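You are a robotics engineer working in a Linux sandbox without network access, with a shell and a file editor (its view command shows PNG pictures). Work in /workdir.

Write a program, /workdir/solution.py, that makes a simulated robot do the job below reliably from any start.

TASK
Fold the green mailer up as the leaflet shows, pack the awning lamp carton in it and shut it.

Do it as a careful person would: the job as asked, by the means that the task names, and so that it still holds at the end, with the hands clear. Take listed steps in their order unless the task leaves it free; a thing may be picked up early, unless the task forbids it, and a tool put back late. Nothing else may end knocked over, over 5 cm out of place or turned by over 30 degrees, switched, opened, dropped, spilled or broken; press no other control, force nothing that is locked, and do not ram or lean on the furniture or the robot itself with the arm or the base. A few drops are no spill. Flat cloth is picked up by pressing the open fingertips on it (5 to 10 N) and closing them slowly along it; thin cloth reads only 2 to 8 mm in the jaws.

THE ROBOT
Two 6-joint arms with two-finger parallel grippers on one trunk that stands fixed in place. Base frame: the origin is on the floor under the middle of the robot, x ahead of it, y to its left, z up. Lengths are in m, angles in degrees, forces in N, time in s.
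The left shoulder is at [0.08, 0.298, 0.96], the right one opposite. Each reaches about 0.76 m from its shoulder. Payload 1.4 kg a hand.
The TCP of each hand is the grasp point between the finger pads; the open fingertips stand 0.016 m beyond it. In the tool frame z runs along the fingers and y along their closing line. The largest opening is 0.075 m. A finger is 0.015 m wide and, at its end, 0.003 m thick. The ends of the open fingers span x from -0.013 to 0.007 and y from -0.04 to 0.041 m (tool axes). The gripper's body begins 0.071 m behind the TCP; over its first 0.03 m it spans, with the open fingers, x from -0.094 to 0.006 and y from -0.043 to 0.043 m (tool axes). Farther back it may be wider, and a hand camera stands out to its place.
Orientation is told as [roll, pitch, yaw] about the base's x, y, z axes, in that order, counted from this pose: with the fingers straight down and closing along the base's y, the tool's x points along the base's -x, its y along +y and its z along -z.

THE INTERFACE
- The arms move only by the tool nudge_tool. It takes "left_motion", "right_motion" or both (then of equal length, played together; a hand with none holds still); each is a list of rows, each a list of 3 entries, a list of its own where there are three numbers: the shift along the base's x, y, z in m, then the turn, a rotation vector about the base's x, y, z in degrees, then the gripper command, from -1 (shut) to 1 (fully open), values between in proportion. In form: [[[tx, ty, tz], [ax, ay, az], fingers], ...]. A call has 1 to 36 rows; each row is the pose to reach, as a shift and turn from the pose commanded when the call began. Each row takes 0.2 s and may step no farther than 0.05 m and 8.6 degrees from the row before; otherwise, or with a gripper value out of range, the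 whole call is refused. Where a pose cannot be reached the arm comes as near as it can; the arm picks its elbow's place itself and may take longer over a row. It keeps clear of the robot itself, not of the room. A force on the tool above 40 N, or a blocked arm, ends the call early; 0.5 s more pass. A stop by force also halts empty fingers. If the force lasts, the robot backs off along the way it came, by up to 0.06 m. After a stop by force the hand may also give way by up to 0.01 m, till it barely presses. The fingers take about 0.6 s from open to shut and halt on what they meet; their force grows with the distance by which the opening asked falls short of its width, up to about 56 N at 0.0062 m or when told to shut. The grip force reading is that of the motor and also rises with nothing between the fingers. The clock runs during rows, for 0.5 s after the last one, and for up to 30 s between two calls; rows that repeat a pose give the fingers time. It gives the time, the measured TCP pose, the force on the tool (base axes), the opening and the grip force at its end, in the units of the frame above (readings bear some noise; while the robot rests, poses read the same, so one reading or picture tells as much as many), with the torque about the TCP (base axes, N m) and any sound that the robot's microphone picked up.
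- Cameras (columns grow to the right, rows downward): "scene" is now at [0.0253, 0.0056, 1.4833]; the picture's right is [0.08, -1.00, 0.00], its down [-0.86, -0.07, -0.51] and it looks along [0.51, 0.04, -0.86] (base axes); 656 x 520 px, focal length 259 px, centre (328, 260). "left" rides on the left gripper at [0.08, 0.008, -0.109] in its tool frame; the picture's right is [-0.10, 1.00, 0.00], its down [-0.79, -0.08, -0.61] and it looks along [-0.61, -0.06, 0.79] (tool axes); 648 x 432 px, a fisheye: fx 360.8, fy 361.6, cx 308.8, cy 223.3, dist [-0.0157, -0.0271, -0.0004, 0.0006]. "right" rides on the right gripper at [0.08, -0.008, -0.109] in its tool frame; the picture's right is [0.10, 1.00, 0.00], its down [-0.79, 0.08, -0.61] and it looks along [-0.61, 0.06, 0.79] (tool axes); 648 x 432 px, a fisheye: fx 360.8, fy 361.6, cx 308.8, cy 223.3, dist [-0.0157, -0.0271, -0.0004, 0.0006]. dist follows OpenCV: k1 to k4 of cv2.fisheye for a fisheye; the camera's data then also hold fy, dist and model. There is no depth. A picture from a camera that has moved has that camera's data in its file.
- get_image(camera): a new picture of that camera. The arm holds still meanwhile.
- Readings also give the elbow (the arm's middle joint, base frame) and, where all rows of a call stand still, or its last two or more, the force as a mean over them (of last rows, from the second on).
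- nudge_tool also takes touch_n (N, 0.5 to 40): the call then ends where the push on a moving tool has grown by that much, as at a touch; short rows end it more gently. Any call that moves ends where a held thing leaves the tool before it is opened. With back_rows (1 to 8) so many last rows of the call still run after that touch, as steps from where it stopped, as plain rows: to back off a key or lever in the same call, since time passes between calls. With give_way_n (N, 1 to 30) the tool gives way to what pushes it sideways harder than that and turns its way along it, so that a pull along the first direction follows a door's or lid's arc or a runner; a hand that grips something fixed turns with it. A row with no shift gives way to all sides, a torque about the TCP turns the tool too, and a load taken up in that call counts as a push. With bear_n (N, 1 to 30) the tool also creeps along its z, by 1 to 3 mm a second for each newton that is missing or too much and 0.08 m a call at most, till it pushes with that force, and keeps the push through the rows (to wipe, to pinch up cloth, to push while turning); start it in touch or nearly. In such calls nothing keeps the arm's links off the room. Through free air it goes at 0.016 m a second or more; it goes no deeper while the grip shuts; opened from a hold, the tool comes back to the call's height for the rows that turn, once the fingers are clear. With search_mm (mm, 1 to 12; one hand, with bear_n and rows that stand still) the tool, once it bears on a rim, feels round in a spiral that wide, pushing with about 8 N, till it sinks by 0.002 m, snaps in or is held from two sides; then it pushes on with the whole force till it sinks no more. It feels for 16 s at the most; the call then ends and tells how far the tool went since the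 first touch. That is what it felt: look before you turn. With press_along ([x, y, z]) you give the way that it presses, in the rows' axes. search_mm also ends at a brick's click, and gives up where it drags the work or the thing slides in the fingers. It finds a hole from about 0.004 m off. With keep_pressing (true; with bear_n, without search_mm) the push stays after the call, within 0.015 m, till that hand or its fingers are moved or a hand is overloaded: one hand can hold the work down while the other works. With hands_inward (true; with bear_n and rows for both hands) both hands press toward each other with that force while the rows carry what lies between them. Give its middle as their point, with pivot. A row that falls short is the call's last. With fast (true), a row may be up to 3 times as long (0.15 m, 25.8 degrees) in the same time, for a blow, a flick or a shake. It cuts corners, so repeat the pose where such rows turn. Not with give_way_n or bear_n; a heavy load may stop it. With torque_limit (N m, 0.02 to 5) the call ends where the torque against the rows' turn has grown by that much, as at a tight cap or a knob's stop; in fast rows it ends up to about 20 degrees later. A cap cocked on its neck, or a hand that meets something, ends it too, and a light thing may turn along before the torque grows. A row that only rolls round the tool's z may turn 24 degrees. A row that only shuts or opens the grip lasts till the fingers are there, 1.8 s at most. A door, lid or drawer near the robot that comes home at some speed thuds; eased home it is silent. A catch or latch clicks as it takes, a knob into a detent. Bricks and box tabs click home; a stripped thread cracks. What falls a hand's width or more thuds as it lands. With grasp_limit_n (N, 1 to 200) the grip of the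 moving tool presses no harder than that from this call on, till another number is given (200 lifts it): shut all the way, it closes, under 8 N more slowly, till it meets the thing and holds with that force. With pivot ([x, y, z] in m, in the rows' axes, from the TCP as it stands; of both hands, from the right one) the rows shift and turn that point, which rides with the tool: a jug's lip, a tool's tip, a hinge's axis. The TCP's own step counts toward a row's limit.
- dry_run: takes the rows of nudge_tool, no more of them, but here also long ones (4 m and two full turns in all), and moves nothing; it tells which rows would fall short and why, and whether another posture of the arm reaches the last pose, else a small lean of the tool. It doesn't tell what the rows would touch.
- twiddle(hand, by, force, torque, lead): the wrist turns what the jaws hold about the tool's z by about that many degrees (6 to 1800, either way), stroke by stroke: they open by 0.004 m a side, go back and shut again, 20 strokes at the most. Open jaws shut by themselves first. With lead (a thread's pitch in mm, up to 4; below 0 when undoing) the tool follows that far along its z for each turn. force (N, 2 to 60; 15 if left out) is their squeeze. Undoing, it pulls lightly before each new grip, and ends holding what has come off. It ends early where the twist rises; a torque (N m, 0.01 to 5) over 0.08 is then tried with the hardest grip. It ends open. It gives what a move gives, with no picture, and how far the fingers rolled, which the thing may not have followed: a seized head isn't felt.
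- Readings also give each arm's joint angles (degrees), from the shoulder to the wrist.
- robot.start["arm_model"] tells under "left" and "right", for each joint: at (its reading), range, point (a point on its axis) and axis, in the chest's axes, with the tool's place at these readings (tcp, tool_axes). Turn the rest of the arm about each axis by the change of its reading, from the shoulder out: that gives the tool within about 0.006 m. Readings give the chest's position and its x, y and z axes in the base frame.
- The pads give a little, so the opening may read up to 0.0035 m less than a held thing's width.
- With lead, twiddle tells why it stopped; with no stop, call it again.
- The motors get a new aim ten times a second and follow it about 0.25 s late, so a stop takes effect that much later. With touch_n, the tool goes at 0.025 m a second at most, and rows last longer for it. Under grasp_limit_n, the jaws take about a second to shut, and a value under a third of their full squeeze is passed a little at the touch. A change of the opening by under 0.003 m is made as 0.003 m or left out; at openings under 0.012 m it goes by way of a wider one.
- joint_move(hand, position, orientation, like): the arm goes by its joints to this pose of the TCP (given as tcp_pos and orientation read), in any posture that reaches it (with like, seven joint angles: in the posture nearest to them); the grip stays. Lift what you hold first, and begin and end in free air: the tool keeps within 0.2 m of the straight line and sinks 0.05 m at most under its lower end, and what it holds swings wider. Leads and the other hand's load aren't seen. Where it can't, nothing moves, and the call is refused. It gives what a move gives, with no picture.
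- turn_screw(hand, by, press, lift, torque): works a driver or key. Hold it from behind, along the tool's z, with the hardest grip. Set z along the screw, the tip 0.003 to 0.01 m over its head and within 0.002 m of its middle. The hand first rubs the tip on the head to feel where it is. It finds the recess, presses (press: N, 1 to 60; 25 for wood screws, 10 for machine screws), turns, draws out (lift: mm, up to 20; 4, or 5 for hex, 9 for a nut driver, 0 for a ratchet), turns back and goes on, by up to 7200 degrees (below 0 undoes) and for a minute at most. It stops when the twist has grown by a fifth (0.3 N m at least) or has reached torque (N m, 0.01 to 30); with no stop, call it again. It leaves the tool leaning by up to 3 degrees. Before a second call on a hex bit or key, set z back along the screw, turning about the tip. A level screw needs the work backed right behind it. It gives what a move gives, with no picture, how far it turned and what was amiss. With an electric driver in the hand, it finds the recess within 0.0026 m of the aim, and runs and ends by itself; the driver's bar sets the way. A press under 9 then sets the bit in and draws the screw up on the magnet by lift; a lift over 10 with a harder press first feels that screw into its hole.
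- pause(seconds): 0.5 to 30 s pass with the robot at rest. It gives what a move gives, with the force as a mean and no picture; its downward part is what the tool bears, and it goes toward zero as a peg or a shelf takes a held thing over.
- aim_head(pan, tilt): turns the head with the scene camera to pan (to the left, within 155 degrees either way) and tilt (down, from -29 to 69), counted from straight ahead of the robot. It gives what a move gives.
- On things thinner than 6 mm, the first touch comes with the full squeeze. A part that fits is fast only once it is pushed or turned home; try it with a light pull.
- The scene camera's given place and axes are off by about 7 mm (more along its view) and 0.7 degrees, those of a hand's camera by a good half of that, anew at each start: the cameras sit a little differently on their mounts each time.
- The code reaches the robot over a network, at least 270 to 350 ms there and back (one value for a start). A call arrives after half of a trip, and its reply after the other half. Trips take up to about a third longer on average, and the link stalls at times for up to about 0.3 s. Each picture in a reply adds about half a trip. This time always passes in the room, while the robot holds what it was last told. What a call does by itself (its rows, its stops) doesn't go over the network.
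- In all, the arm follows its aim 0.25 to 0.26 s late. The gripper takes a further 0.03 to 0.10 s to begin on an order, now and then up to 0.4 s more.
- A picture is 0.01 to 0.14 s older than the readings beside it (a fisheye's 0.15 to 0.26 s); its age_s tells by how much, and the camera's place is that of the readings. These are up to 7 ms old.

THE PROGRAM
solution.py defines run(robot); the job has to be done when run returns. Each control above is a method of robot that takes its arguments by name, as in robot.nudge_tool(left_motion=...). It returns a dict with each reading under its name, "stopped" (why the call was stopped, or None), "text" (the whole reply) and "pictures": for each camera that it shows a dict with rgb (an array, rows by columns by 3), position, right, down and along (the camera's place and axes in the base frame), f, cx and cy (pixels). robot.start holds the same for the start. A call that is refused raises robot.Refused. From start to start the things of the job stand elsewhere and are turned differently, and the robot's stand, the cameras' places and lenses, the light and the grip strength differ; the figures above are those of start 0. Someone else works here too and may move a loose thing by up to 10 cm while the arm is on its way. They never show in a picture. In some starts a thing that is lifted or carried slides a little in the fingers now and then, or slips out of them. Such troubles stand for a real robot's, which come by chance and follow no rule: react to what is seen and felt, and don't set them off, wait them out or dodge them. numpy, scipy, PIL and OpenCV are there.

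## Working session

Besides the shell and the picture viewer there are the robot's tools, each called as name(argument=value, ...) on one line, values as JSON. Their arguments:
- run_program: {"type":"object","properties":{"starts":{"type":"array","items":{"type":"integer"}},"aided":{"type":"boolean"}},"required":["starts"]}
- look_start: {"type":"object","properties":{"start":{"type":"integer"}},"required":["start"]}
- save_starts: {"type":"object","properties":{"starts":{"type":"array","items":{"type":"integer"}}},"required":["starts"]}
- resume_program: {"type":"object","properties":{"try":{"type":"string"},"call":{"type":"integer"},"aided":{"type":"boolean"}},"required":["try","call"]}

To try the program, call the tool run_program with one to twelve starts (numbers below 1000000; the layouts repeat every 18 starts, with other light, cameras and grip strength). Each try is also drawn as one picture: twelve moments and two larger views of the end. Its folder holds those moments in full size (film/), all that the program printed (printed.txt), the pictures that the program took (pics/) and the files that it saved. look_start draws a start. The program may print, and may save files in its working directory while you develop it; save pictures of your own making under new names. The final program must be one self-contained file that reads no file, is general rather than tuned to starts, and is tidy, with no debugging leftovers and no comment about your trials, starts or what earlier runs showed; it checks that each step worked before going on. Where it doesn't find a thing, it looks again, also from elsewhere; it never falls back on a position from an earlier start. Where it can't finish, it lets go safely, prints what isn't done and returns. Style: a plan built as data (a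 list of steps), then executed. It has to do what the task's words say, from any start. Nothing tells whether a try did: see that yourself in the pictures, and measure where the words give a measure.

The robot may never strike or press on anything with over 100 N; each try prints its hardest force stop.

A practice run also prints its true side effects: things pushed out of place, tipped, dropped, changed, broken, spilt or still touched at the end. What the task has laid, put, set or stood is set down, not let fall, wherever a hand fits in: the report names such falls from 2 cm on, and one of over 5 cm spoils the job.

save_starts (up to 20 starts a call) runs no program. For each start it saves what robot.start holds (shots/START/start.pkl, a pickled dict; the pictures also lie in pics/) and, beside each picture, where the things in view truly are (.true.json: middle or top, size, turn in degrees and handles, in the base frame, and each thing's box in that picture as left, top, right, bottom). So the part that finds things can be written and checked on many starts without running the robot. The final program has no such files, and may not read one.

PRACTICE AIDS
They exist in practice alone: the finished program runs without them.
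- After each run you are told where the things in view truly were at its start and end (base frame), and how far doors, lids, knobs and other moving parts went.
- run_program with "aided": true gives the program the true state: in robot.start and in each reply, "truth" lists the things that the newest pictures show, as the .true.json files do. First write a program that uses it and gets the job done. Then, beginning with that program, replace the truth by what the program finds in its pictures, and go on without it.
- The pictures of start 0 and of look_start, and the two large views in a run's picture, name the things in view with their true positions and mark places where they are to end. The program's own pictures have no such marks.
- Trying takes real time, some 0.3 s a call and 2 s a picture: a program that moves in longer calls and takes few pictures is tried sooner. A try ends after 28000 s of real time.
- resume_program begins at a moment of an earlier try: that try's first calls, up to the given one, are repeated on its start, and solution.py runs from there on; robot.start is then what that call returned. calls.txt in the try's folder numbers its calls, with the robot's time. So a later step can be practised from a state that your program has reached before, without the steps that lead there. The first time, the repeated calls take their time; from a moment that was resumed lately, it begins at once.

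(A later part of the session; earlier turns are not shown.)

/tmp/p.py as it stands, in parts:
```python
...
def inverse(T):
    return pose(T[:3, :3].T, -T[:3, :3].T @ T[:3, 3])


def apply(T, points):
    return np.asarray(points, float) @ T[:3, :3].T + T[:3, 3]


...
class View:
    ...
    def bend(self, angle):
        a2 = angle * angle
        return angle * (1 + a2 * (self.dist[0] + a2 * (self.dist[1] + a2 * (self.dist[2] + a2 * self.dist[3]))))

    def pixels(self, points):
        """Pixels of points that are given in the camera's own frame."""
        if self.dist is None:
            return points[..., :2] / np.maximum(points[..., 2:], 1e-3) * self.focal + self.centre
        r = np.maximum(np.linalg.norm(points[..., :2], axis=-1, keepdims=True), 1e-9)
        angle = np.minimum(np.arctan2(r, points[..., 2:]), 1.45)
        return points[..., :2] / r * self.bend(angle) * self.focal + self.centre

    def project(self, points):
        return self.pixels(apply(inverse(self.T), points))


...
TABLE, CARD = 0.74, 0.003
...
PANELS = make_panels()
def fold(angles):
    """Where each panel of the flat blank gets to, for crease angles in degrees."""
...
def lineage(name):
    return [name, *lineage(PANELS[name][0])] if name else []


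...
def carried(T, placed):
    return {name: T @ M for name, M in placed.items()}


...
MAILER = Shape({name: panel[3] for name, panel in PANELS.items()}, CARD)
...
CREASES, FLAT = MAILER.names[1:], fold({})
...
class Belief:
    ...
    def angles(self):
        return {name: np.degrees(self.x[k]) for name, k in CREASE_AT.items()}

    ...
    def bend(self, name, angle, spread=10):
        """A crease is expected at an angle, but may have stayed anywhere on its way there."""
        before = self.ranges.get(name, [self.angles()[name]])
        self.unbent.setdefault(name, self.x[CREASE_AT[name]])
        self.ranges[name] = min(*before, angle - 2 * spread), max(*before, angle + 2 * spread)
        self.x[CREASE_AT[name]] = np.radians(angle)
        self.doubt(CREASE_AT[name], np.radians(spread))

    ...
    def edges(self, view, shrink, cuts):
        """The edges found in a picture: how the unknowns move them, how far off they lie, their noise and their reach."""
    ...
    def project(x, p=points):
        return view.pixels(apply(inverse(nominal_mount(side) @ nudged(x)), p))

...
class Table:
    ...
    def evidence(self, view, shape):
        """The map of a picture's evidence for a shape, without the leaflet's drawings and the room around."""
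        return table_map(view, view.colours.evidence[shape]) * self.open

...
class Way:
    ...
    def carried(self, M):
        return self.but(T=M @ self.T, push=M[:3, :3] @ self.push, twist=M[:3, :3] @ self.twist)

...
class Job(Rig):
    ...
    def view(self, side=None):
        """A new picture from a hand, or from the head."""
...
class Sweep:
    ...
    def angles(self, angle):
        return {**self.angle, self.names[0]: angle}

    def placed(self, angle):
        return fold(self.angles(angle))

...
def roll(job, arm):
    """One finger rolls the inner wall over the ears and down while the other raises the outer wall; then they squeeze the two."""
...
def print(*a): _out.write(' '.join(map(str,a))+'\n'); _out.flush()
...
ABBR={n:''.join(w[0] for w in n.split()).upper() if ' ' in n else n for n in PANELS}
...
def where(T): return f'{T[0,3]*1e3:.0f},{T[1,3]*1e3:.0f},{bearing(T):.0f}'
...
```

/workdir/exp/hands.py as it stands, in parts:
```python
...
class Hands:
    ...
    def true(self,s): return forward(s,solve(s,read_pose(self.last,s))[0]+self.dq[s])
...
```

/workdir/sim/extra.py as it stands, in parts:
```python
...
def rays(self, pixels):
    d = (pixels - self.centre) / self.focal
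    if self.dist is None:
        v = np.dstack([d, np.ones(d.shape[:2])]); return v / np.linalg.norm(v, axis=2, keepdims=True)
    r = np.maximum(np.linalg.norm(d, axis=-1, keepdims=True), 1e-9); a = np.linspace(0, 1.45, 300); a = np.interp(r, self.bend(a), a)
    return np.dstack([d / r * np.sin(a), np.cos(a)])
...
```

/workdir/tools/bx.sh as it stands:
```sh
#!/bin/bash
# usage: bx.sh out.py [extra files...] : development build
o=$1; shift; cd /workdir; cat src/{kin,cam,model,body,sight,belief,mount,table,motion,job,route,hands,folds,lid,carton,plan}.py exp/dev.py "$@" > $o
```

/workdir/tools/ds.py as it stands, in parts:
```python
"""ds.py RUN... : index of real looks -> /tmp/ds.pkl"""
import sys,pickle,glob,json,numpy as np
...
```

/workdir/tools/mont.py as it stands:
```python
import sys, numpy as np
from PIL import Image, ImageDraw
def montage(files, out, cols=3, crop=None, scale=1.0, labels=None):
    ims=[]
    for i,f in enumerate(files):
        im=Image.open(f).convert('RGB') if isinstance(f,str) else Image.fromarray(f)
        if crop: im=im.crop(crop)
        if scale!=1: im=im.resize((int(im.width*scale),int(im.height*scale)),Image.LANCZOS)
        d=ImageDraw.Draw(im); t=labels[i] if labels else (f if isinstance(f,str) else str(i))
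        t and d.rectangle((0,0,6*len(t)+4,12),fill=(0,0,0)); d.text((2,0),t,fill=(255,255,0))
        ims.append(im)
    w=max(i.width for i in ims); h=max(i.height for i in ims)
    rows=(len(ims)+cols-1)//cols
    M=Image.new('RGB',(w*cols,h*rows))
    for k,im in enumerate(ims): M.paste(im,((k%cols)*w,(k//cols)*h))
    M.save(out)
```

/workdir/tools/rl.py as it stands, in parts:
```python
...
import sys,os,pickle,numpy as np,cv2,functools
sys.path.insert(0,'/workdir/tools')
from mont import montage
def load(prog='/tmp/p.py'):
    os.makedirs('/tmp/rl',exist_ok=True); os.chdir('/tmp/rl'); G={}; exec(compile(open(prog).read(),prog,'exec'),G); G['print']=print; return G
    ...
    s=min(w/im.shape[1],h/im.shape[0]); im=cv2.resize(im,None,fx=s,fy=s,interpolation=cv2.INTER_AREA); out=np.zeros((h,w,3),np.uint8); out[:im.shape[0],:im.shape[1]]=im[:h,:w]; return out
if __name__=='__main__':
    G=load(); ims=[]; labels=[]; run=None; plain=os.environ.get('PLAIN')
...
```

```bash
mkdir -p /tmp/w && cd /workdir && tools/bx.sh /tmp/p.py && cat > /tmp/w/feat.py <<'E'
import sys,time; sys.path.insert(0,'/workdir/tools')
from rl import *
import json
from scipy import ndimage
G=load(); DS=pickle.load(open('/tmp/ds.pkl','rb')); globals().update({k:G[k] for k in 'MAILER PANELS CREASES fold carried apply inverse lineage CARD ABBR vec'.split()})
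def mkview(f,side,T):
    v=G['View']({**json.load(open(f[:-4]+'.json')),'rgb':cv2.imread(f)[:,:,::-1]},side); v.T=T; return v
class Canvas:
    def __init__(s,view,box):
        s.view=view; k=s.k=2 if view.side else 1
        H,W=view.rgb.shape[:2]
        if view.side: x0,y0,x1,y1=0,0,W,H
        else:
            p=view.project(apply(box,np.array([(u,v,z) for u in(-.25,.25) for v in(-.14,.32) for z in(0,.2)])))
            x0,y0=np.maximum(p.min(0),0).astype(int); x1,y1=np.minimum(p.max(0),(W,H)).astype(int)
        s.o=np.array([x0,y0])+(k-1)/2
        def small(a): return cv2.resize(a[y0:y1,x0:x1],None,fx=1/k,fy=1/k,interpolation=cv2.INTER_AREA)
        r,g,b=cv2.split(cv2.GaussianBlur(small(view.rgb.astype(np.float32)),(0,0),0.6))
        tint,s.light=(g-r)/(g+r+12),np.log(g+10)
        def grad(a): return np.hypot(cv2.Sobel(a,-1,1,0),cv2.Sobel(a,-1,0,1))/8
        green=small(view.colours.edges[MAILER][0])>0.5
        s.green=green
        s.inner=cv2.erode(cv2.morphologyEx(np.uint8(green),cv2.MORPH_CLOSE,np.ones((5,5))),np.ones((3,3))).astype(np.float32)
        s.line=np.clip(np.maximum(grad(s.light)/0.1,grad(tint)/0.055),0,1)*s.inner
        s.cut=np.clip(cv2.morphologyEx(tint,cv2.MORPH_BLACKHAT,np.ones((5,5)))/0.15,0,1)*s.inner
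        s.ev=small(view.colours.evidence[MAILER]); s.size=s.ev.shape
        px=(np.indices(s.size)[::-1].transpose(1,2,0)*k+s.o-view.centre)/view.focal
        if view.side:
            a=np.linspace(0,1.45,60); rr=np.linalg.norm(px,axis=2,keepdims=True)+1e-9; ang=np.interp(rr,view.bend(a),a)
            s.rays=np.dstack([px/rr*np.sin(ang),np.cos(ang)]).astype(np.float32)
        else: s.rays=np.dstack([px,np.ones(s.size)]).astype(np.float32)
        s.core=cv2.erode(np.uint8(green),np.ones((3,3)))>0
    def draw(s,placed,names,onto=None):
        near,ids=(np.zeros(s.size,np.float32),np.zeros(s.size,np.uint8)) if onto is None else (onto[0].copy(),onto[1].copy())
        for n in names:
            M=inverse(s.view.T)@placed[n]; ring=apply(M,MAILER.rings[n])
            if ring[:,2].max()<=0: continue
            p=np.clip((s.view.pixels(ring)-s.o)/s.k,-3000,3000); a=np.maximum(p.min(0).astype(int)-1,0); b=np.minimum(p.max(0).astype(int)+2,s.size[::-1])
            if (b<=a).any(): continue
            m=np.zeros((b-a)[::-1],np.uint8); cv2.fillPoly(m,[np.round((p-a)*8).astype(np.int32)],1,shift=3)
            w=np.s_[a[1]:b[1],a[0]:b[0]]
            z=np.clip(s.rays[w]@np.float32(M[:3,2]/(M[:3,2]@ring[0]+1e-9)),1e-3,None)*m
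            front=z>near[w]; near[w][front]=z[front]; ids[w][front]=1+MAILER.names.index(n)
        return near,ids
    def feats(s,ids,angles):
        same=np.arange(256,dtype=np.uint8)
        for k,n in enumerate(MAILER.names):
            if k and abs(angles[n])<8: same[k+1]=same[1+MAILER.names.index(PANELS[n][0])]
        ids=cv2.LUT(ids,same); out=[np.vdot(s.ev,np.float32(ids>0))]
        for w in (3,5):
            band=np.float32(cv2.morphologyEx(ids,cv2.MORPH_GRADIENT,np.ones((w,w)))>0)
            out+=[np.vdot(band,s.line),np.vdot(band,s.cut),np.vdot(band,s.inner)]
        i,l=ids[s.core],s.light[s.core]; n=np.bincount(i); mean=np.bincount(i,l)/np.maximum(n,1)
        d=np.abs(l-mean[i])[i>0]
        out+=[np.minimum(d,0.15).sum()/0.15, (i>0).sum()]
        return out
def trials_of(n): 
    return np.arange(-48,{'front':125,'back':100,'lid':100,'flap':120}.get(n,125),4.)
if __name__=='__main__':
    part=int(sys.argv[1]); out=[]; t0=time.time()
    use=[i for i,d in enumerate(DS) if d['true'].get('back',0)>15 and len(d['views'])>1 or i%9==0]
    for i in use[part::4]:
        d=DS[i]; C=[Canvas(mkview(*v),d['box']) for v in d['views']]; true={**d['after'],**d['true']}
        for n in CREASES:
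            if n not in d['fresh'] or n in d['fixed']: continue
            moved=[m for m in MAILER.names if n in lineage(m)]; placed=carried(d['box'],fold(true))
            base=[c.draw(placed,[m for m in MAILER.names if m not in moved]) for c in C]
            T=np.r_[true[n],trials_of(n)]; F=[]
            for a in T:
                an={**true,n:a}; pl=carried(d['box'],fold(an))
                F.append([c.feats(c.draw(pl,moved,b)[1],an) for c,b in zip(C,base)])
            spot=apply(placed[n],MAILER.rings[n].mean(0))
            out.append(dict(i=i,n=n,T=T,F=np.array(F),px=[np.linalg.norm(spot-c.view.T[:3,3])/c.view.focal[0]*c.k for c in C]))
    pickle.dump(out,open(f'/tmp/w/F{part}.pkl','wb')); print(len(use),len(out),time.time()-t0)
E
cd /tmp/w; export OMP_NUM_THREADS=1 OPENBLAS_NUM_THREADS=1; (timeout 560 python3 feat.py 0 & timeout 560 python3 feat.py 2; wait)
```

```text
578 1420 309.2307393550873
578 1427 313.1027829647064
```

```bash
cd /tmp/w; cat > fitw.py <<'E'
import pickle,numpy as np,collections
from scipy.optimize import minimize
from scipy.special import logsumexp
R=pickle.load(open('F0.pkl','rb'))+pickle.load(open('F2.pkl','rb')); DS=pickle.load(open('/tmp/ds.pkl','rb'))
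R=[r for r in R if 'top' not in r['n']]
names='cov l3 c3 i3 l5 c5 i5 sse cnt'.split()
def X(r,p):
    F=r['F'][1:]-r['F'][0]; px=np.array(r['px'])/0.002
    S=F*np.stack([px**(2*p)]+[px**p]*6+[px**(2*p)]*2,1)[None]
    return np.hstack([S[:,0],S[:,1:].sum(1)])/100
def fit(cols,p=1,show=False):
    Xs=np.full((len(R),44,len(cols)),0.); ok=np.zeros((len(R),44),bool); good=ok.copy()
    for k,r in enumerate(R):
        x=X(r,p)[:,cols]; Xs[k,:len(x)]=x; ok[k,:len(x)]=True; good[k,:len(x)]=abs(r['T'][1:]-r['T'][0])<=8
    def loss(w):
        s=np.where(ok,Xs@w,-1e9); lp=logsumexp(np.where(good,s,-1e9),1)-logsumexp(s,1)
        return -np.mean(np.log(np.exp(lp)+1e-3))
    w0=np.array([1.,1,1,-.3,1,1,-.3,-.5,0]*2)[cols]
    o=minimize(loss,w0,method='BFGS',options=dict(maxiter=80)); w=o.x
    s=np.where(ok,Xs@w,-1e9); hit=good[np.arange(len(R)),s.argmax(1)]; margin=s.max(1)-np.where(good,s,-1e9).max(1)
    print(p,f'loss {o.fun:.3f} hit {hit.mean():.3f} wrong by >2:{(margin>2).mean():.3f} >4:{(margin>4).mean():.3f}',' '.join(f"{'sh'[c//9]}.{names[c%9]}={v:.2f}" for c,v in zip(cols,w)))
    if show:
        by=collections.defaultdict(list)
        for r,h,m in zip(R,hit,margin): by[r['n'].replace('left ','').replace('right ','')].append((h,m>3))
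        print({k:np.mean(v,0).round(2).tolist() for k,v in by.items()})
        for k in np.argsort(-margin)[:14]: r=R[k]; print(DS[r['i']]['run'],DS[r['i']]['call'],r['n'],round(r['T'][0]),'->',r['T'][1+s[k].argmax()],round(margin[k],1))
def both(c): return list(c)+[9+x for x in c]
fit(both([0])); fit(both([0,1,3])); fit(both([0,4,6])); fit(both([0,7,8])); fit(both([0,1,2,3])); fit(both([0,1,3,7,8]));fit(both([0,1,2,3,7,8]),0.5); fit(both([0,1,2,3,7,8]),0); fit(both([0,1,2,3,7,8]),show=True)
E
OMP_NUM_THREADS=1 python3 fitw.py
```

```text
1 loss 0.701 hit 0.844 wrong by >2:0.071 >4:0.061 s.cov=3.58 h.cov=18.04
1 loss 0.495 hit 0.876 wrong by >2:0.052 >4:0.032 s.cov=0.80 s.l3=5.93 s.i3=-4.83 h.cov=6.75 h.l3=11.97 h.i3=-5.16
1 loss 0.481 hit 0.873 wrong by >2:0.050 >4:0.034 s.cov=0.67 s.l5=5.92 s.i5=-3.51 h.cov=6.66 h.l5=8.91 h.i5=-3.30
1 loss 0.621 hit 0.855 wrong by >2:0.060 >4:0.048 s.cov=1.99 s.sse=0.05 s.cnt=7.20 h.cov=31.33 h.sse=-0.53 h.cnt=-22.78
1 loss 0.446 hit 0.890 wrong by >2:0.048 >4:0.030 s.cov=0.80 s.l3=-3.75 s.c3=16.75 s.i3=-2.13 h.cov=4.72 h.l3=9.07 h.c3=9.42 h.i3=-5.31
1 loss 0.462 hit 0.896 wrong by >2:0.059 >4:0.038 s.cov=1.34 s.l3=5.99 s.i3=-4.27 s.sse=-0.06 s.cnt=6.74 h.cov=11.42 h.l3=15.31 h.i3=-8.24 h.sse=-0.34 h.cnt=-7.83
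0.5 loss 0.447 hit 0.900 wrong by >2:0.055 >4:0.037 s.cov=1.72 s.l3=-0.09 s.c3=11.59 s.i3=-2.86 s.sse=0.03 s.cnt=9.43 h.cov=8.73 h.l3=10.84 h.c3=8.71 h.i3=-7.26 h.sse=-0.65 h.cnt=-3.26
0 loss 0.413 hit 0.898 wrong by >2:0.047 >4:0.025 s.cov=1.55 s.l3=-0.60 s.c3=16.68 s.i3=-4.87 s.sse=-0.17 s.cnt=2.45 h.cov=7.81 h.l3=8.51 h.c3=10.75 h.i3=-5.82 h.sse=-0.26 h.cnt=-7.83
1 loss 0.441 hit 0.899 wrong by >2:0.051 >4:0.035 s.cov=1.10 s.l3=-0.63 s.c3=10.03 s.i3=-2.19 s.sse=0.01 s.cnt=4.41 h.cov=7.30 h.l3=11.73 h.c3=8.11 h.i3=-7.72 h.sse=-0.19 h.cnt=-5.01
{'front': [0.96, 0.04], 'back': [0.95, 0.05], 'lid': [1.0, 0.0], 'front ear': [0.86, 0.05], 'back ear': [0.92, 0.04], 'outer': [0.94, 0.05], 'inner': [0.7, 0.05], 'wing': [0.92, 0.02], 'flap': [0.97, 0.02]}
042_start8 243 front 4 -> 72.0 480.7
042_start8 194 front 4 -> 92.0 279.5
042_start8 211 front 4 -> 88.0 260.5
042_start8 253 front 4 -> 88.0 259.2
042_start8 203 front 4 -> 88.0 259.1
042_start8 261 front 4 -> 88.0 255.1
042_start8 231 front 4 -> 92.0 249.4
042_start8 223 front 4 -> 92.0 247.1
042_start8 243 right back ear 88 -> -4.0 61.1
042_start8 261 left outer 1 -> 52.0 56.0
042_start8 253 left outer 1 -> 52.0 51.4
042_start8 203 left outer 1 -> 52.0 49.8
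042_start8 211 left outer 1 -> 52.0 46.5
042_start8 223 left outer 1 -> 52.0 43.9
```

```bash
cd /workdir; python3 tools/rl.py 042_start8 194 243; grep -n "STAGE 5" -A26 runs/042_start8/log.txt | cut -c1-210
```

```text
042_start8 194 front:94/4
042_start8 243 LBE:40/89 RI:2/10 RBE:-5/88 front:93/4 LFE:7/0 LI:9/16 RFE:7/0 LW:-38/0
102:STAGE 5 raise the front wall
103-== raise_front r [171] 313s @406,221,-81  LT=1 LI=16
104-    look 173 r [410,128] box[17,6]-3 carton[1,1]+0  
105-      travel spare -0.006 [np.float64(0.0), np.float64(0.043)]
106-    look 178 l [403,221] box[17,6]-3 carton[1,1]+0  
107-  rocked [181] 338s @404,228,-85 tilt(12, 22) l[-29,168,50]w0 r[54,-138,48]w0 LO=5 lid=10 flap=8
108-  under [182] 342s @414,232,-85 tilt(7, 8) l[-25,167,47]w0 r[60,-124,0]w0 LO=2 lid=4 flap=4
109-  holds [187] 353s @414,232,-85 l[47,23,-2]w0 r[60,-124,0]w0 front=9 lid=0
110-  started [188] 355s @414,232,-85 l[47,23,-2]w0 r[61,-120,15]w0 front=12
111-  stage 78 short 39 gain 1.0 [189] 357s @414,232,-85 l[47,23,-2]w0 r[63,-115,22]w0 front=19
112-   TEXT 190 stopped in row 2 (right hand): the arm was blocked (hand on something outside)
113-    look 194 r [296,107] box[14,-51]-3 carton[44,-38]-0 front:94/4 MOVED
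114-== stand_by r [196] 396s @415,232,-85  front=4
115-STAGE 6 fold the far front ear in
116-== hold_front l [197] 402s @415,232,-85  
117-    look 198 l [161,70] box[15,-51]-3 carton[43,-37]-1 front:94/4 
118-  pinched [202] 413s @415,232,-85 l[-40,-121,33]w0 
119-hold_front: the jaws have missed the card
120-    look 203 l [166,66] box[15,-51]-3 carton[41,-36]-1 front:94/4 
121-== hold_front l [205] 416s @415,232,-85  
122-    look 206 l [169,67] box[15,-51]-3 carton[43,-36]-2 front:94/4 LFE:5/0 
123-  pinched [210] 424s @415,232,-85 l[-39,-123,32]w0 
124-hold_front: the jaws have missed the card
125-    look 211 l [161,49] box[15,-51]-3 carton[40,-36]-2 front:94/4 LFE:5/0 RFE:5/0 
126-fold the far front ear in: hold_front has not worked
127-  RECOVER [213] 426s @415,232,-85 l[-70,-125,85]w16 
128-    look 215  [136] box[15,-51]-3 carton[42,-36]-2 front:94/4 LFE:6/0 RFE:6/0 
```

View /workdir/out/m.png

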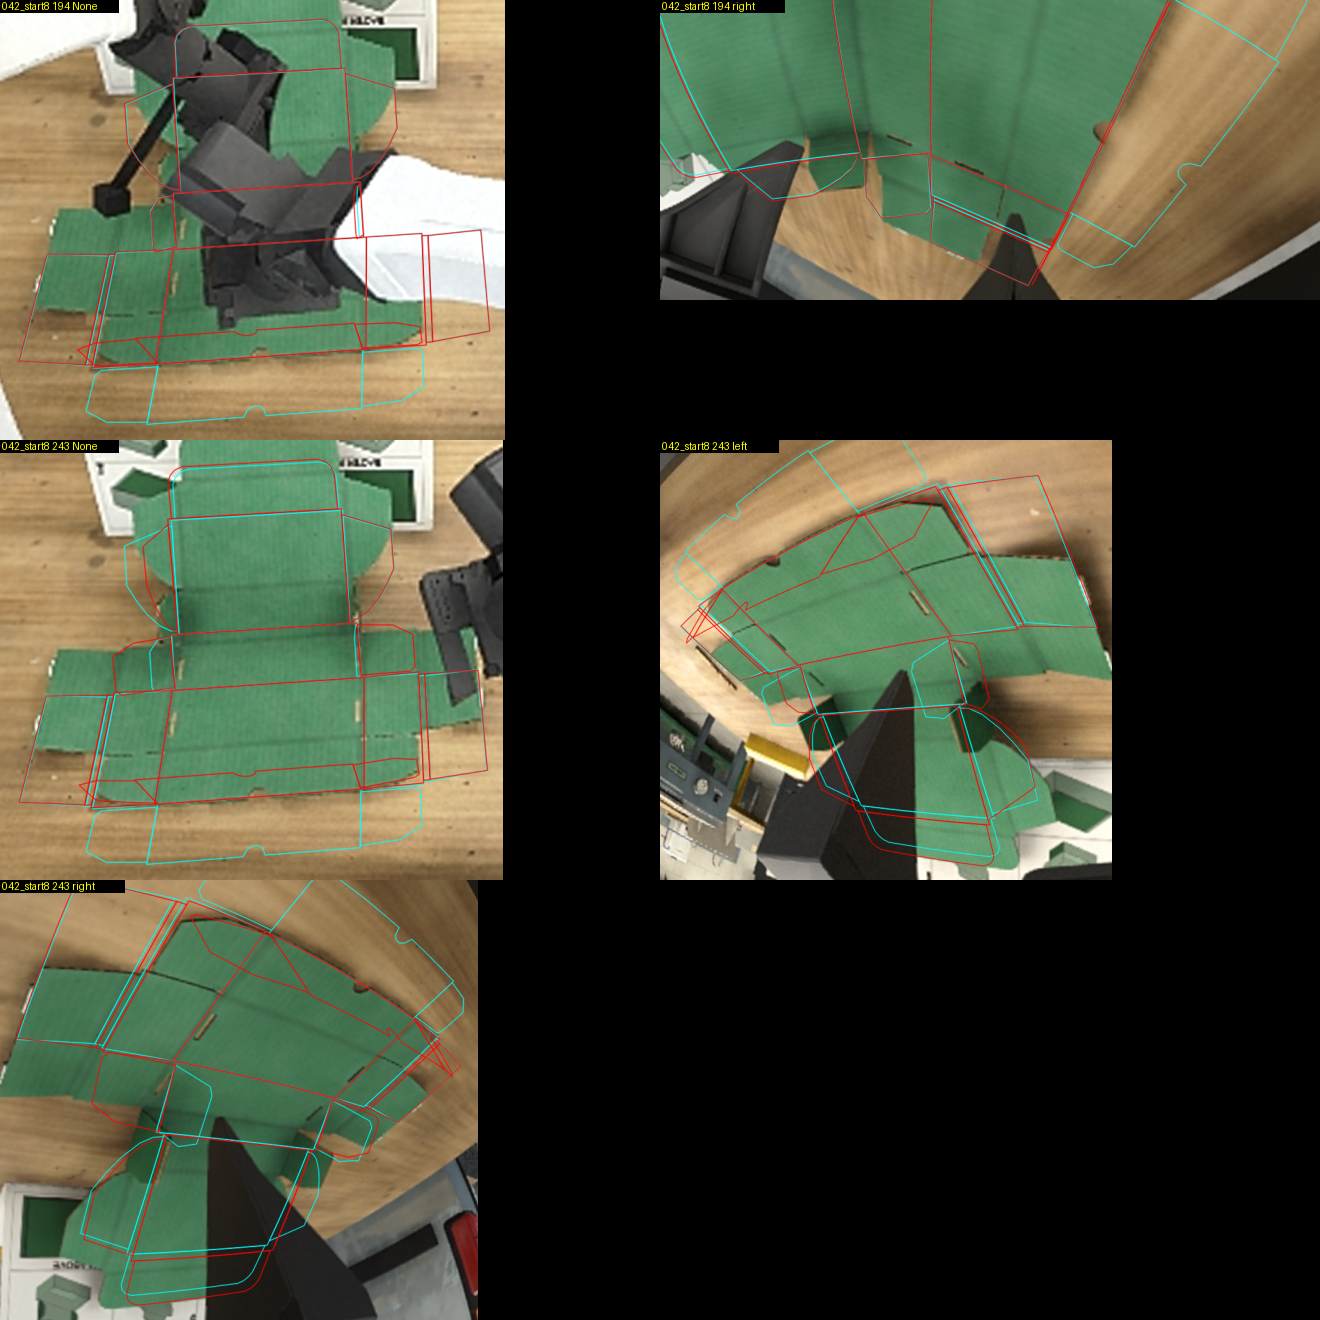

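```bash
cd /tmp/w; sed -i "s/^R=\[r for r in R if 'top' not in r\['n'\]\]/R=[r for r in R if 'top' not in r['n'] and not (DS[r['i']]['run']=='042_start8' and DS[r['i']]['call']>190)]/; s/^fit(both(\[0\])).*/fit(both([0]),0); fit(both([0,1,3]),0); fit(both([0,2,3]),0); fit(both([0,1,2,3]),0,True); fit(both([0,4,5,6]),0); fit(both([0,1,2,3,7,8]),0)/; s/\[:14\]/[:24]/" fitw.py; OMP_NUM_THREADS=1 python3 fitw.py
```

```text
0 loss 0.525 hit 0.868 wrong by >2:0.047 >4:0.038 s.cov=10.12 h.cov=19.11
0 loss 0.331 hit 0.909 wrong by >2:0.039 >4:0.015 s.cov=3.15 s.l3=7.88 s.i3=-6.03 h.cov=6.26 h.l3=9.32 h.i3=-4.57
0 loss 0.307 hit 0.915 wrong by >2:0.036 >4:0.011 s.cov=2.64 s.c3=17.08 s.i3=-4.21 h.cov=5.42 h.c3=15.45 h.i3=-2.02
0 loss 0.297 hit 0.919 wrong by >2:0.031 >4:0.011 s.cov=2.65 s.l3=-5.34 s.c3=22.19 s.i3=-2.38 h.cov=5.75 h.l3=6.56 h.c3=11.29 h.i3=-4.53
{'front': [0.99, 0.0], 'back': [0.98, 0.02], 'lid': [0.99, 0.01], 'front ear': [0.89, 0.01], 'back ear': [0.95, 0.0], 'outer': [0.95, 0.03], 'inner': [0.73, 0.03], 'wing': [0.92, 0.03], 'flap': [0.97, 0.03]}
042_start15 361 right outer 39 -> 56.0 58.9
042_start1 259 right wing 0 -> 52.0 27.7
042_start1 259 lid -1 -> 16.0 24.9
042_start15 361 back 40 -> 52.0 24.5
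042_start15 308 left inner 15 -> -4.0 19.4
042_start15 368 back 40 -> 48.0 14.1
042_start15 368 right outer 39 -> 52.0 13.8
042_start10 330 left wing -1 -> -28.0 13.5
042_start15 361 left wing 0 -> 32.0 12.8
042_start10 330 right wing 0 -> -40.0 12.5
042_start5 207 right outer 0 -> 68.0 12.1
042_start15 368 left wing 0 -> 28.0 11.4
042_start15 368 right inner 55 -> 84.0 9.8
042_start10 79 left outer 0 -> 112.0 8.3
042_start15 361 right inner 55 -> 84.0 7.3
042_start1 259 back 34 -> 44.0 6.4
042_start15 368 left inner 15 -> 0.0 6.0
042_start1 259 left outer 43 -> 100.0 5.8
042_start10 183 right front ear 0 -> 88.0 4.8
042_start5 278 right outer 39 -> 112.0 4.8
042_start0 473 flap 88 -> 116.0 4.4
042_start1 276 right outer 44 -> 96.0 4.4
042_start1 480 flap 89 -> 104.0 4.2
042_start15 385 right outer 39 -> 60.0 4.2
0 loss 0.321 hit 0.909 wrong by >2:0.036 >4:0.014 s.cov=2.92 s.l5=4.96 s.c5=4.25 s.i5=-3.50 h.cov=5.53 h.l5=4.91 h.c5=3.51 h.i5=-2.53
0 loss 0.263 hit 0.928 wrong by >2:0.030 >4:0.012 s.cov=2.89 s.l3=2.13 s.c3=11.05 s.i3=-4.03 s.sse=0.09 s.cnt=15.98 h.cov=9.54 h.l3=9.04 h.c3=8.01 h.i3=-6.39 h.sse=-0.70 h.cnt=-2.85
```

```bash
cd /tmp/w; cat > feat2.py <<'E'
from feat import *
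import feat
RING={n:MAILER.rings[n] for n in MAILER.names}; SEG={}
for k,n in enumerate(MAILER.names):
    r=RING[n]; mid=(r+np.roll(r,-1,0))/2; P=MAILER.points[MAILER.face==k]; j=np.linalg.norm(mid[:,None]-P,axis=2).argmin(1)
    own=np.abs(np.cross(np.array(PANELS[n][2],float),mid[:,:2]-PANELS[n][1]))<1e-4 if k else np.zeros(len(r),bool)
    SEG[n]=MAILER.outward[MAILER.face==k][j],MAILER.cut[MAILER.face==k][j],own
class Canvas2(Canvas):
    def __init__(s,view,box):
        super().__init__(view,box)
        r,g,b=cv2.split(cv2.GaussianBlur(view.rgb.astype(np.float32),(0,0),0.6*s.k))
        x0,y0=(s.o-(s.k-1)/2).astype(int)
        def small(a): return cv2.resize(a[y0:y0+s.size[0]*s.k,x0:x0+s.size[1]*s.k],None,fx=1/s.k,fy=1/s.k,interpolation=cv2.INTER_AREA)
        s.cut2=np.clip(cv2.morphologyEx(small(g-r),cv2.MORPH_BLACKHAT,np.ones((5,5)))/20,0,1)*s.inner
        s.stack=np.dstack([s.line,s.cut,s.inner,s.cut2])
    def draw(s,placed,names,angles,onto=None):
        near,ids=(np.zeros(s.size,np.float32),np.zeros(s.size,np.uint8)) if onto is None else (onto[0].copy(),onto[1].copy())
        for n in names:
            M=inverse(s.view.T)@placed[n]; ring=apply(M,RING[n])
            if ring[:,2].max()<=0: continue
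            p=np.clip((s.view.pixels(ring)-s.o)/s.k,-3000,3000); a=np.maximum(p.min(0).astype(int)-2,0); b=np.minimum(p.max(0).astype(int)+3,s.size[::-1])
            if (b<=a).any(): continue
            q=np.round((p-a)*8).astype(np.int32); m=np.zeros((b-a)[::-1],np.uint8); cv2.fillPoly(m,[q],1,shift=3)
            out,cut,own=SEG[n]; seg=np.stack([q,np.roll(q,-1,0)],1); facing=cut&(np.sum(out@M[:3,:3].T*ring,1)<0.1*np.linalg.norm(ring,axis=1))
            for label,which in((4,own&(abs(angles.get(n,0))>15)),(3,cut&~facing),(2,facing)): cv2.polylines(m,list(seg[which]),False,label,2,shift=3)
            w=np.s_[a[1]:b[1],a[0]:b[0]]
            z=np.clip(s.rays[w]@np.float32(M[:3,2]/(M[:3,2]@ring[0]+1e-9)),1e-3,None)*(m>0)*(1+0.004*(m>1))
            front=z>near[w]; near[w][front]=z[front]; ids[w][front]=m[front]
        return near,ids
    def feats(s,ids):
        def total(im,mask): return np.array(cv2.mean(im,mask))*cv2.countNonZero(mask)
        return np.r_[total(s.ev,ids)[0],total(s.ev,np.uint8(ids==2))[0],total(s.ev,np.uint8(ids==3))[0],np.concatenate([total(s.stack,np.uint8(ids==l)) for l in(2,3,4)])]
if __name__=='__main__':
    part=int(sys.argv[1]); out=[]; t0=time.time()
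    use=[i for i,d in enumerate(DS) if (d['true'].get('back',0)>15 and len(d['views'])>1 or i%9==0)]
    for i in use[part::4]:
        d=DS[i]; C=[Canvas2(mkview(*v),d['box']) for v in d['views']]; true={**d['after'],**d['true']}
        for n in CREASES:
            if n not in d['fresh'] or n in d['fixed'] or 'top' in n: continue
            moved=[m for m in MAILER.names if n in lineage(m)]; placed=carried(d['box'],fold(true))
            base=[c.draw(placed,[m for m in MAILER.names if m not in moved],true) for c in C]
            T=np.r_[true[n],trials_of(n)]; F=[]; point,axis=G['crease'](n,true); point,axis=apply(d['box'],point),d['box'][:3,:3]@axis
            for a in T:
                R=G['about'](point,axis,a-true[n]); pl={m:R@placed[m] for m in moved}
                F.append([c.feats(c.draw(pl,moved,{**true,n:a},b)[1]) for c,b in zip(C,base)])
            out.append(dict(i=i,n=n,T=T,F=np.array(F),px=[0.002]*len(C)))
    pickle.dump(out,open(f'/tmp/w/G{part}.pkl','wb')); print(len(use),len(out),time.time()-t0)
E
export OMP_NUM_THREADS=1 OPENBLAS_NUM_THREADS=1; (timeout 560 python3 -W ignore feat2.py 0 & timeout 560 python3 -W ignore feat2.py 2; wait)
cat > fitw2.py <<'E'
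import re
s=open('fitw.py').read().replace("'F0","'G0").replace("'F2","'G2").replace("'cov l3 c3 i3 l5 c5 i5 sse cnt'","'cov cov2 cov3 l2 c2 i2 d2 l3 c3 i3 d3 l4 c4 i4 d4'").replace("S=F*np.stack([px**(2*p)]+[px**p]*6+[px**(2*p)]*2,1)[None]","S=F").replace("[1.,1,1,-.3,1,1,-.3,-.5,0]","[3.,0,0,1,5,-2,5,1,1,-1,1,1,1,-1,1]").replace("c//9","c//15").replace("c%9","c%15").replace("9+x","15+x")
exec(s[:s.index("fit(both([0]),0)")])
def f(t,show=False): fit(both([names.index(x) for x in t.split()]),0,show)
f('cov'); f('cov cov2 cov3'); f('cov c2 i2'); f('cov d2 i2'); f('cov cov2 c2 i2'); f('cov cov2 c2 i2 l3 i3'); f('cov cov2 cov3 l2 c2 i2 l3 c3 i3');  f('cov cov2 cov3 l2 c2 i2 l3 c3 i3 l4 i4',True); f(' '.join(names))
E
python3 fitw2.py
```

```text
578 1245 241.27418565750122
578 1253 243.62211775779724
0 loss 0.697 hit 0.776 wrong by >2:0.037 >4:0.018 s.cov=3.38 h.cov=8.08
0 loss 0.615 hit 0.814 wrong by >2:0.043 >4:0.027 s.cov=4.77 s.cov2=-1.39 s.cov3=-1.73 h.cov=9.64 h.cov2=-1.83 h.cov3=0.63
0 loss 0.466 hit 0.858 wrong by >2:0.041 >4:0.020 s.cov=3.10 s.c2=10.56 s.i2=-2.49 h.cov=7.69 h.c2=18.88 h.i2=-3.48
0 loss 0.502 hit 0.849 wrong by >2:0.042 >4:0.020 s.cov=3.15 s.d2=9.78 s.i2=-2.75 h.cov=6.95 h.d2=14.71 h.i2=-2.80
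0 loss 0.401 hit 0.875 wrong by >2:0.038 >4:0.019 s.cov=1.57 s.cov2=9.82 s.c2=15.88 s.i2=-16.91 h.cov=8.22 h.cov2=2.68 h.c2=20.70 h.i2=-6.47
0 loss 0.346 hit 0.891 wrong by >2:0.031 >4:0.015 s.cov=1.25 s.cov2=8.84 s.c2=14.65 s.i2=-15.79 s.l3=4.43 s.i3=-5.30 h.cov=6.06 h.cov2=0.75 h.c2=20.90 h.i2=-3.64 h.l3=14.88 h.i3=-7.02
0 loss 0.236 hit 0.929 wrong by >2:0.024 >4:0.012 s.cov=0.02 s.cov2=8.26 s.cov3=7.36 s.l2=34.79 s.c2=26.45 s.i2=-45.01 s.l3=17.06 s.c3=18.23 s.i3=-25.46 h.cov=2.90 h.cov2=1.17 h.cov3=4.66 h.l2=15.89 h.c2=15.84 h.i2=-11.42 h.l3=28.38 h.c3=6.71 h.i3=-20.71
0 loss 0.239 hit 0.919 wrong by >2:0.022 >4:0.010 s.cov=0.17 s.cov2=8.05 s.cov3=1.84 s.l2=22.83 s.c2=21.46 s.i2=-34.00 s.l3=11.39 s.c3=9.40 s.i3=-14.31 s.l4=5.71 s.i4=-5.23 h.cov=5.78 h.cov2=-2.51 h.cov3=4.58 h.l2=14.67 h.c2=14.02 h.i2=-7.08 h.l3=18.52 h.c3=4.60 h.i3=-17.20 h.l4=1.40 h.i4=-2.81
{'front': [0.99, 0.0], 'back': [0.98, 0.01], 'lid': [0.99, 0.01], 'front ear': [0.8, 0.01], 'back ear': [0.95, 0.01], 'outer': [0.94, 0.03], 'inner': [0.88, 0.02], 'wing': [0.89, 0.02], 'flap': [0.99, 0.0]}
042_start15 361 right outer 39 -> 56.0 58.8
042_start15 368 right outer 39 -> 52.0 43.2
042_start15 361 back 40 -> 48.0 33.5
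042_start1 259 right wing 0 -> 52.0 27.6
042_start1 259 lid -1 -> 8.0 27.4
042_start15 368 right inner 55 -> 20.0 19.7
042_start15 308 left inner 15 -> -12.0 19.1
042_start15 368 back 40 -> 48.0 18.9
042_start15 361 left outer 45 -> 96.0 13.2
042_start15 361 left front ear 90 -> 12.0 12.8
042_start15 361 left wing 0 -> 28.0 12.4
042_start15 368 left wing 0 -> 28.0 11.1
042_start15 361 right inner 55 -> -12.0 10.0
042_start15 368 left inner 15 -> -4.0 9.7
042_start10 330 right wing 0 -> -28.0 9.7
042_start15 368 left front ear 90 -> 12.0 9.2
042_start1 259 left outer 43 -> 100.0 9.2
042_start10 369 right outer 50 -> 92.0 7.3
042_start1 276 right outer 44 -> 80.0 6.5
042_start5 278 right inner 14 -> 108.0 6.1
042_start1 276 right inner 14 -> 116.0 5.0
042_start5 278 right outer 39 -> 104.0 4.7
042_start15 377 right outer 39 -> 56.0 4.6
042_start1 238 left outer 43 -> 124.0 4.1
0 loss 0.239 hit 0.922 wrong by >2:0.026 >4:0.013 s.cov=0.71 s.cov2=9.99 s.cov3=2.35 s.l2=20.56 s.c2=16.68 s.i2=-35.08 s.d2=8.55 s.l3=8.94 s.c3=8.83 s.i3=-15.05 s.d3=10.58 s.l4=5.21 s.c4=-0.07 s.i4=-5.04 s.d4=-1.34 h.cov=5.62 h.cov2=-2.38 h.cov3=6.78 h.l2=12.98 h.c2=11.08 h.i2=-7.76 h.d2=8.02 h.l3=18.38 h.c3=4.16 h.i3=-17.77 h.d3=3.28 h.l4=2.04 h.c4=0.60 h.i4=-0.84 h.d4=-0.11
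```

```bash
cd /tmp/w; cat > feat3.py <<'E'
from feat2 import *
class Canvas3(Canvas):
    def __init__(s,view,box):
        super().__init__(view,box)
        k3=np.ones((3,3),np.uint8); rim=cv2.dilate(np.float32(s.ev>0.4),k3)*cv2.dilate(np.float32(s.ev<-0.15),k3)
        s.stack=np.dstack([s.line,s.cut,s.inner,rim]); s.st2=np.dstack([np.maximum(s.ev,0),np.minimum(s.ev,0),s.ev,s.ev])
    def draw(s,placed,names,onto=None):
        near,ids,cov=(np.zeros(s.size,np.float32),np.zeros(s.size,np.uint8),np.zeros(s.size,np.uint8)) if onto is None else (a.copy() for a in onto)
        for n in names:
            M=inverse(s.view.T)@placed[n]; ring=apply(M,RING[n])
            if ring[:,2].max()<=0: continue
            p=np.clip((s.view.pixels(ring)-s.o)/s.k,-3000,3000); a=np.maximum(p.min(0).astype(int)-2,0); b=np.minimum(p.max(0).astype(int)+3,s.size[::-1])
            if (b<=a).any(): continue
            q=np.round((p-a)*8).astype(np.int32); m=np.zeros((b-a)[::-1],np.uint8); cv2.fillPoly(m,[q],1,shift=3)
            w=np.s_[a[1]:b[1],a[0]:b[0]]; cov[w]|=m
            cv2.polylines(m,list(np.stack([q,np.roll(q,-1,0)],1)[SEG[n][1]]),False,2,2,shift=3)
            z=np.clip(s.rays[w]@np.float32(M[:3,2]/(M[:3,2]@ring[0]+1e-9)),1e-3,None)*(m>0)*(1+0.004*(m>1))
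            front=z>near[w]; near[w][front]=z[front]; ids[w][front]=m[front]
        return near,ids,cov
    def feats(s,d):
        def total(im,mask): return np.array(cv2.mean(im,mask))*cv2.countNonZero(mask)
        L=np.uint8(d[1]==2)
        return np.r_[total(s.st2,d[2])[:3],total(s.stack,L),total(s.st2,L)[:2]]
if __name__=='__main__':
    part=int(sys.argv[1]); out=[]; t0=time.time()
    use=[i for i,d in enumerate(DS) if (d['true'].get('back',0)>15 and len(d['views'])>1 or i%9==0)]
    for i in use[part::4]:
        d=DS[i]; C=[Canvas3(mkview(*v),d['box']) for v in d['views']]; true={**d['after'],**d['true']}
        for n in CREASES:
            if n not in d['fresh'] or n in d['fixed'] or 'top' in n: continue
            moved=[m for m in MAILER.names if n in lineage(m)]; placed=carried(d['box'],fold(true))
            base=[c.draw(placed,[m for m in MAILER.names if m not in moved]) for c in C]
            T=np.r_[true[n],trials_of(n)]; F=[]; point,axis=G['crease'](n,true); point,axis=apply(d['box'],point),d['box'][:3,:3]@axis
            for a in T:
                R=G['about'](point,axis,a-true[n]); pl={m:R@placed[m] for m in moved}
                F.append([c.feats(c.draw(pl,moved,b)) for c,b in zip(C,base)])
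            out.append(dict(i=i,n=n,T=T,F=np.array(F),px=[0.002]*len(C)))
    pickle.dump(out,open(f'/tmp/w/H{part}.pkl','wb')); print(len(use),len(out),time.time()-t0)
E
export OMP_NUM_THREADS=1 OPENBLAS_NUM_THREADS=1; (timeout 560 python3 -W ignore feat3.py 0 & timeout 560 python3 -W ignore feat3.py 2; wait)
cat > fitw3.py <<'E'
s=open('fitw.py').read().replace("'F0","'H0").replace("'F2","'H2").replace("'cov l3 c3 i3 l5 c5 i5 sse cnt'","'pos neg cov l c i rim lp ln'").replace("S=F*np.stack([px**(2*p)]+[px**p]*6+[px**(2*p)]*2,1)[None]","S=F").replace("[1.,1,1,-.3,1,1,-.3,-.5,0]","[3.,3,3,5,5,-5,3,0,0]")
exec(s[:s.index("fit(both([0]),0)")])
def f(t,show=False): fit(both([names.index(x) for x in t.split()]),0,show)
f('cov'); f('pos neg'); f('cov l i'); f('cov c i'); f('cov l c i'); f('cov l c i rim'); f('cov l i rim'); f('pos neg l c i rim lp ln')
E
python3 fitw3.py
```

```text
578 1245 157.04023671150208
578 1253 160.6027934551239
0 loss 0.525 hit 0.868 wrong by >2:0.047 >4:0.038 s.cov=10.16 h.cov=19.25
0 loss 0.431 hit 0.876 wrong by >2:0.033 >4:0.020 s.pos=15.35 s.neg=4.39 h.pos=11.40 h.neg=24.38
0 loss 0.239 hit 0.921 wrong by >2:0.022 >4:0.010 s.cov=1.58 s.l=76.47 s.i=-60.34 h.cov=3.33 h.l=19.64 h.i=-10.07
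0 loss 0.341 hit 0.908 wrong by >2:0.036 >4:0.018 s.cov=3.27 s.c=26.63 s.i=-4.96 h.cov=8.69 h.c=19.79 h.i=-2.18
0 loss 0.237 hit 0.927 wrong by >2:0.022 >4:0.012 s.cov=1.42 s.l=62.78 s.c=9.81 s.i=-50.23 h.cov=4.55 h.l=14.12 h.c=16.59 h.i=-8.56
0 loss 0.202 hit 0.943 wrong by >2:0.020 >4:0.014 s.cov=0.59 s.l=34.57 s.c=12.93 s.i=-22.25 s.rim=15.25 h.cov=2.28 h.l=18.36 h.c=9.26 h.i=-11.75 h.rim=4.10
0 loss 0.197 hit 0.944 wrong by >2:0.022 >4:0.014 s.cov=0.66 s.l=47.61 s.i=-31.67 s.rim=20.17 h.cov=1.69 h.l=23.15 h.i=-12.60 h.rim=6.25
0 loss 0.179 hit 0.945 wrong by >2:0.015 >4:0.011 s.pos=3.08 s.neg=-1.82 s.l=26.74 s.c=19.98 s.i=-17.76 s.rim=18.13 s.lp=-6.20 s.ln=10.39 h.pos=1.27 h.neg=1.31 h.l=16.69 h.c=9.95 h.i=-11.46 h.rim=6.39 h.lp=0.78 h.ln=3.70
```

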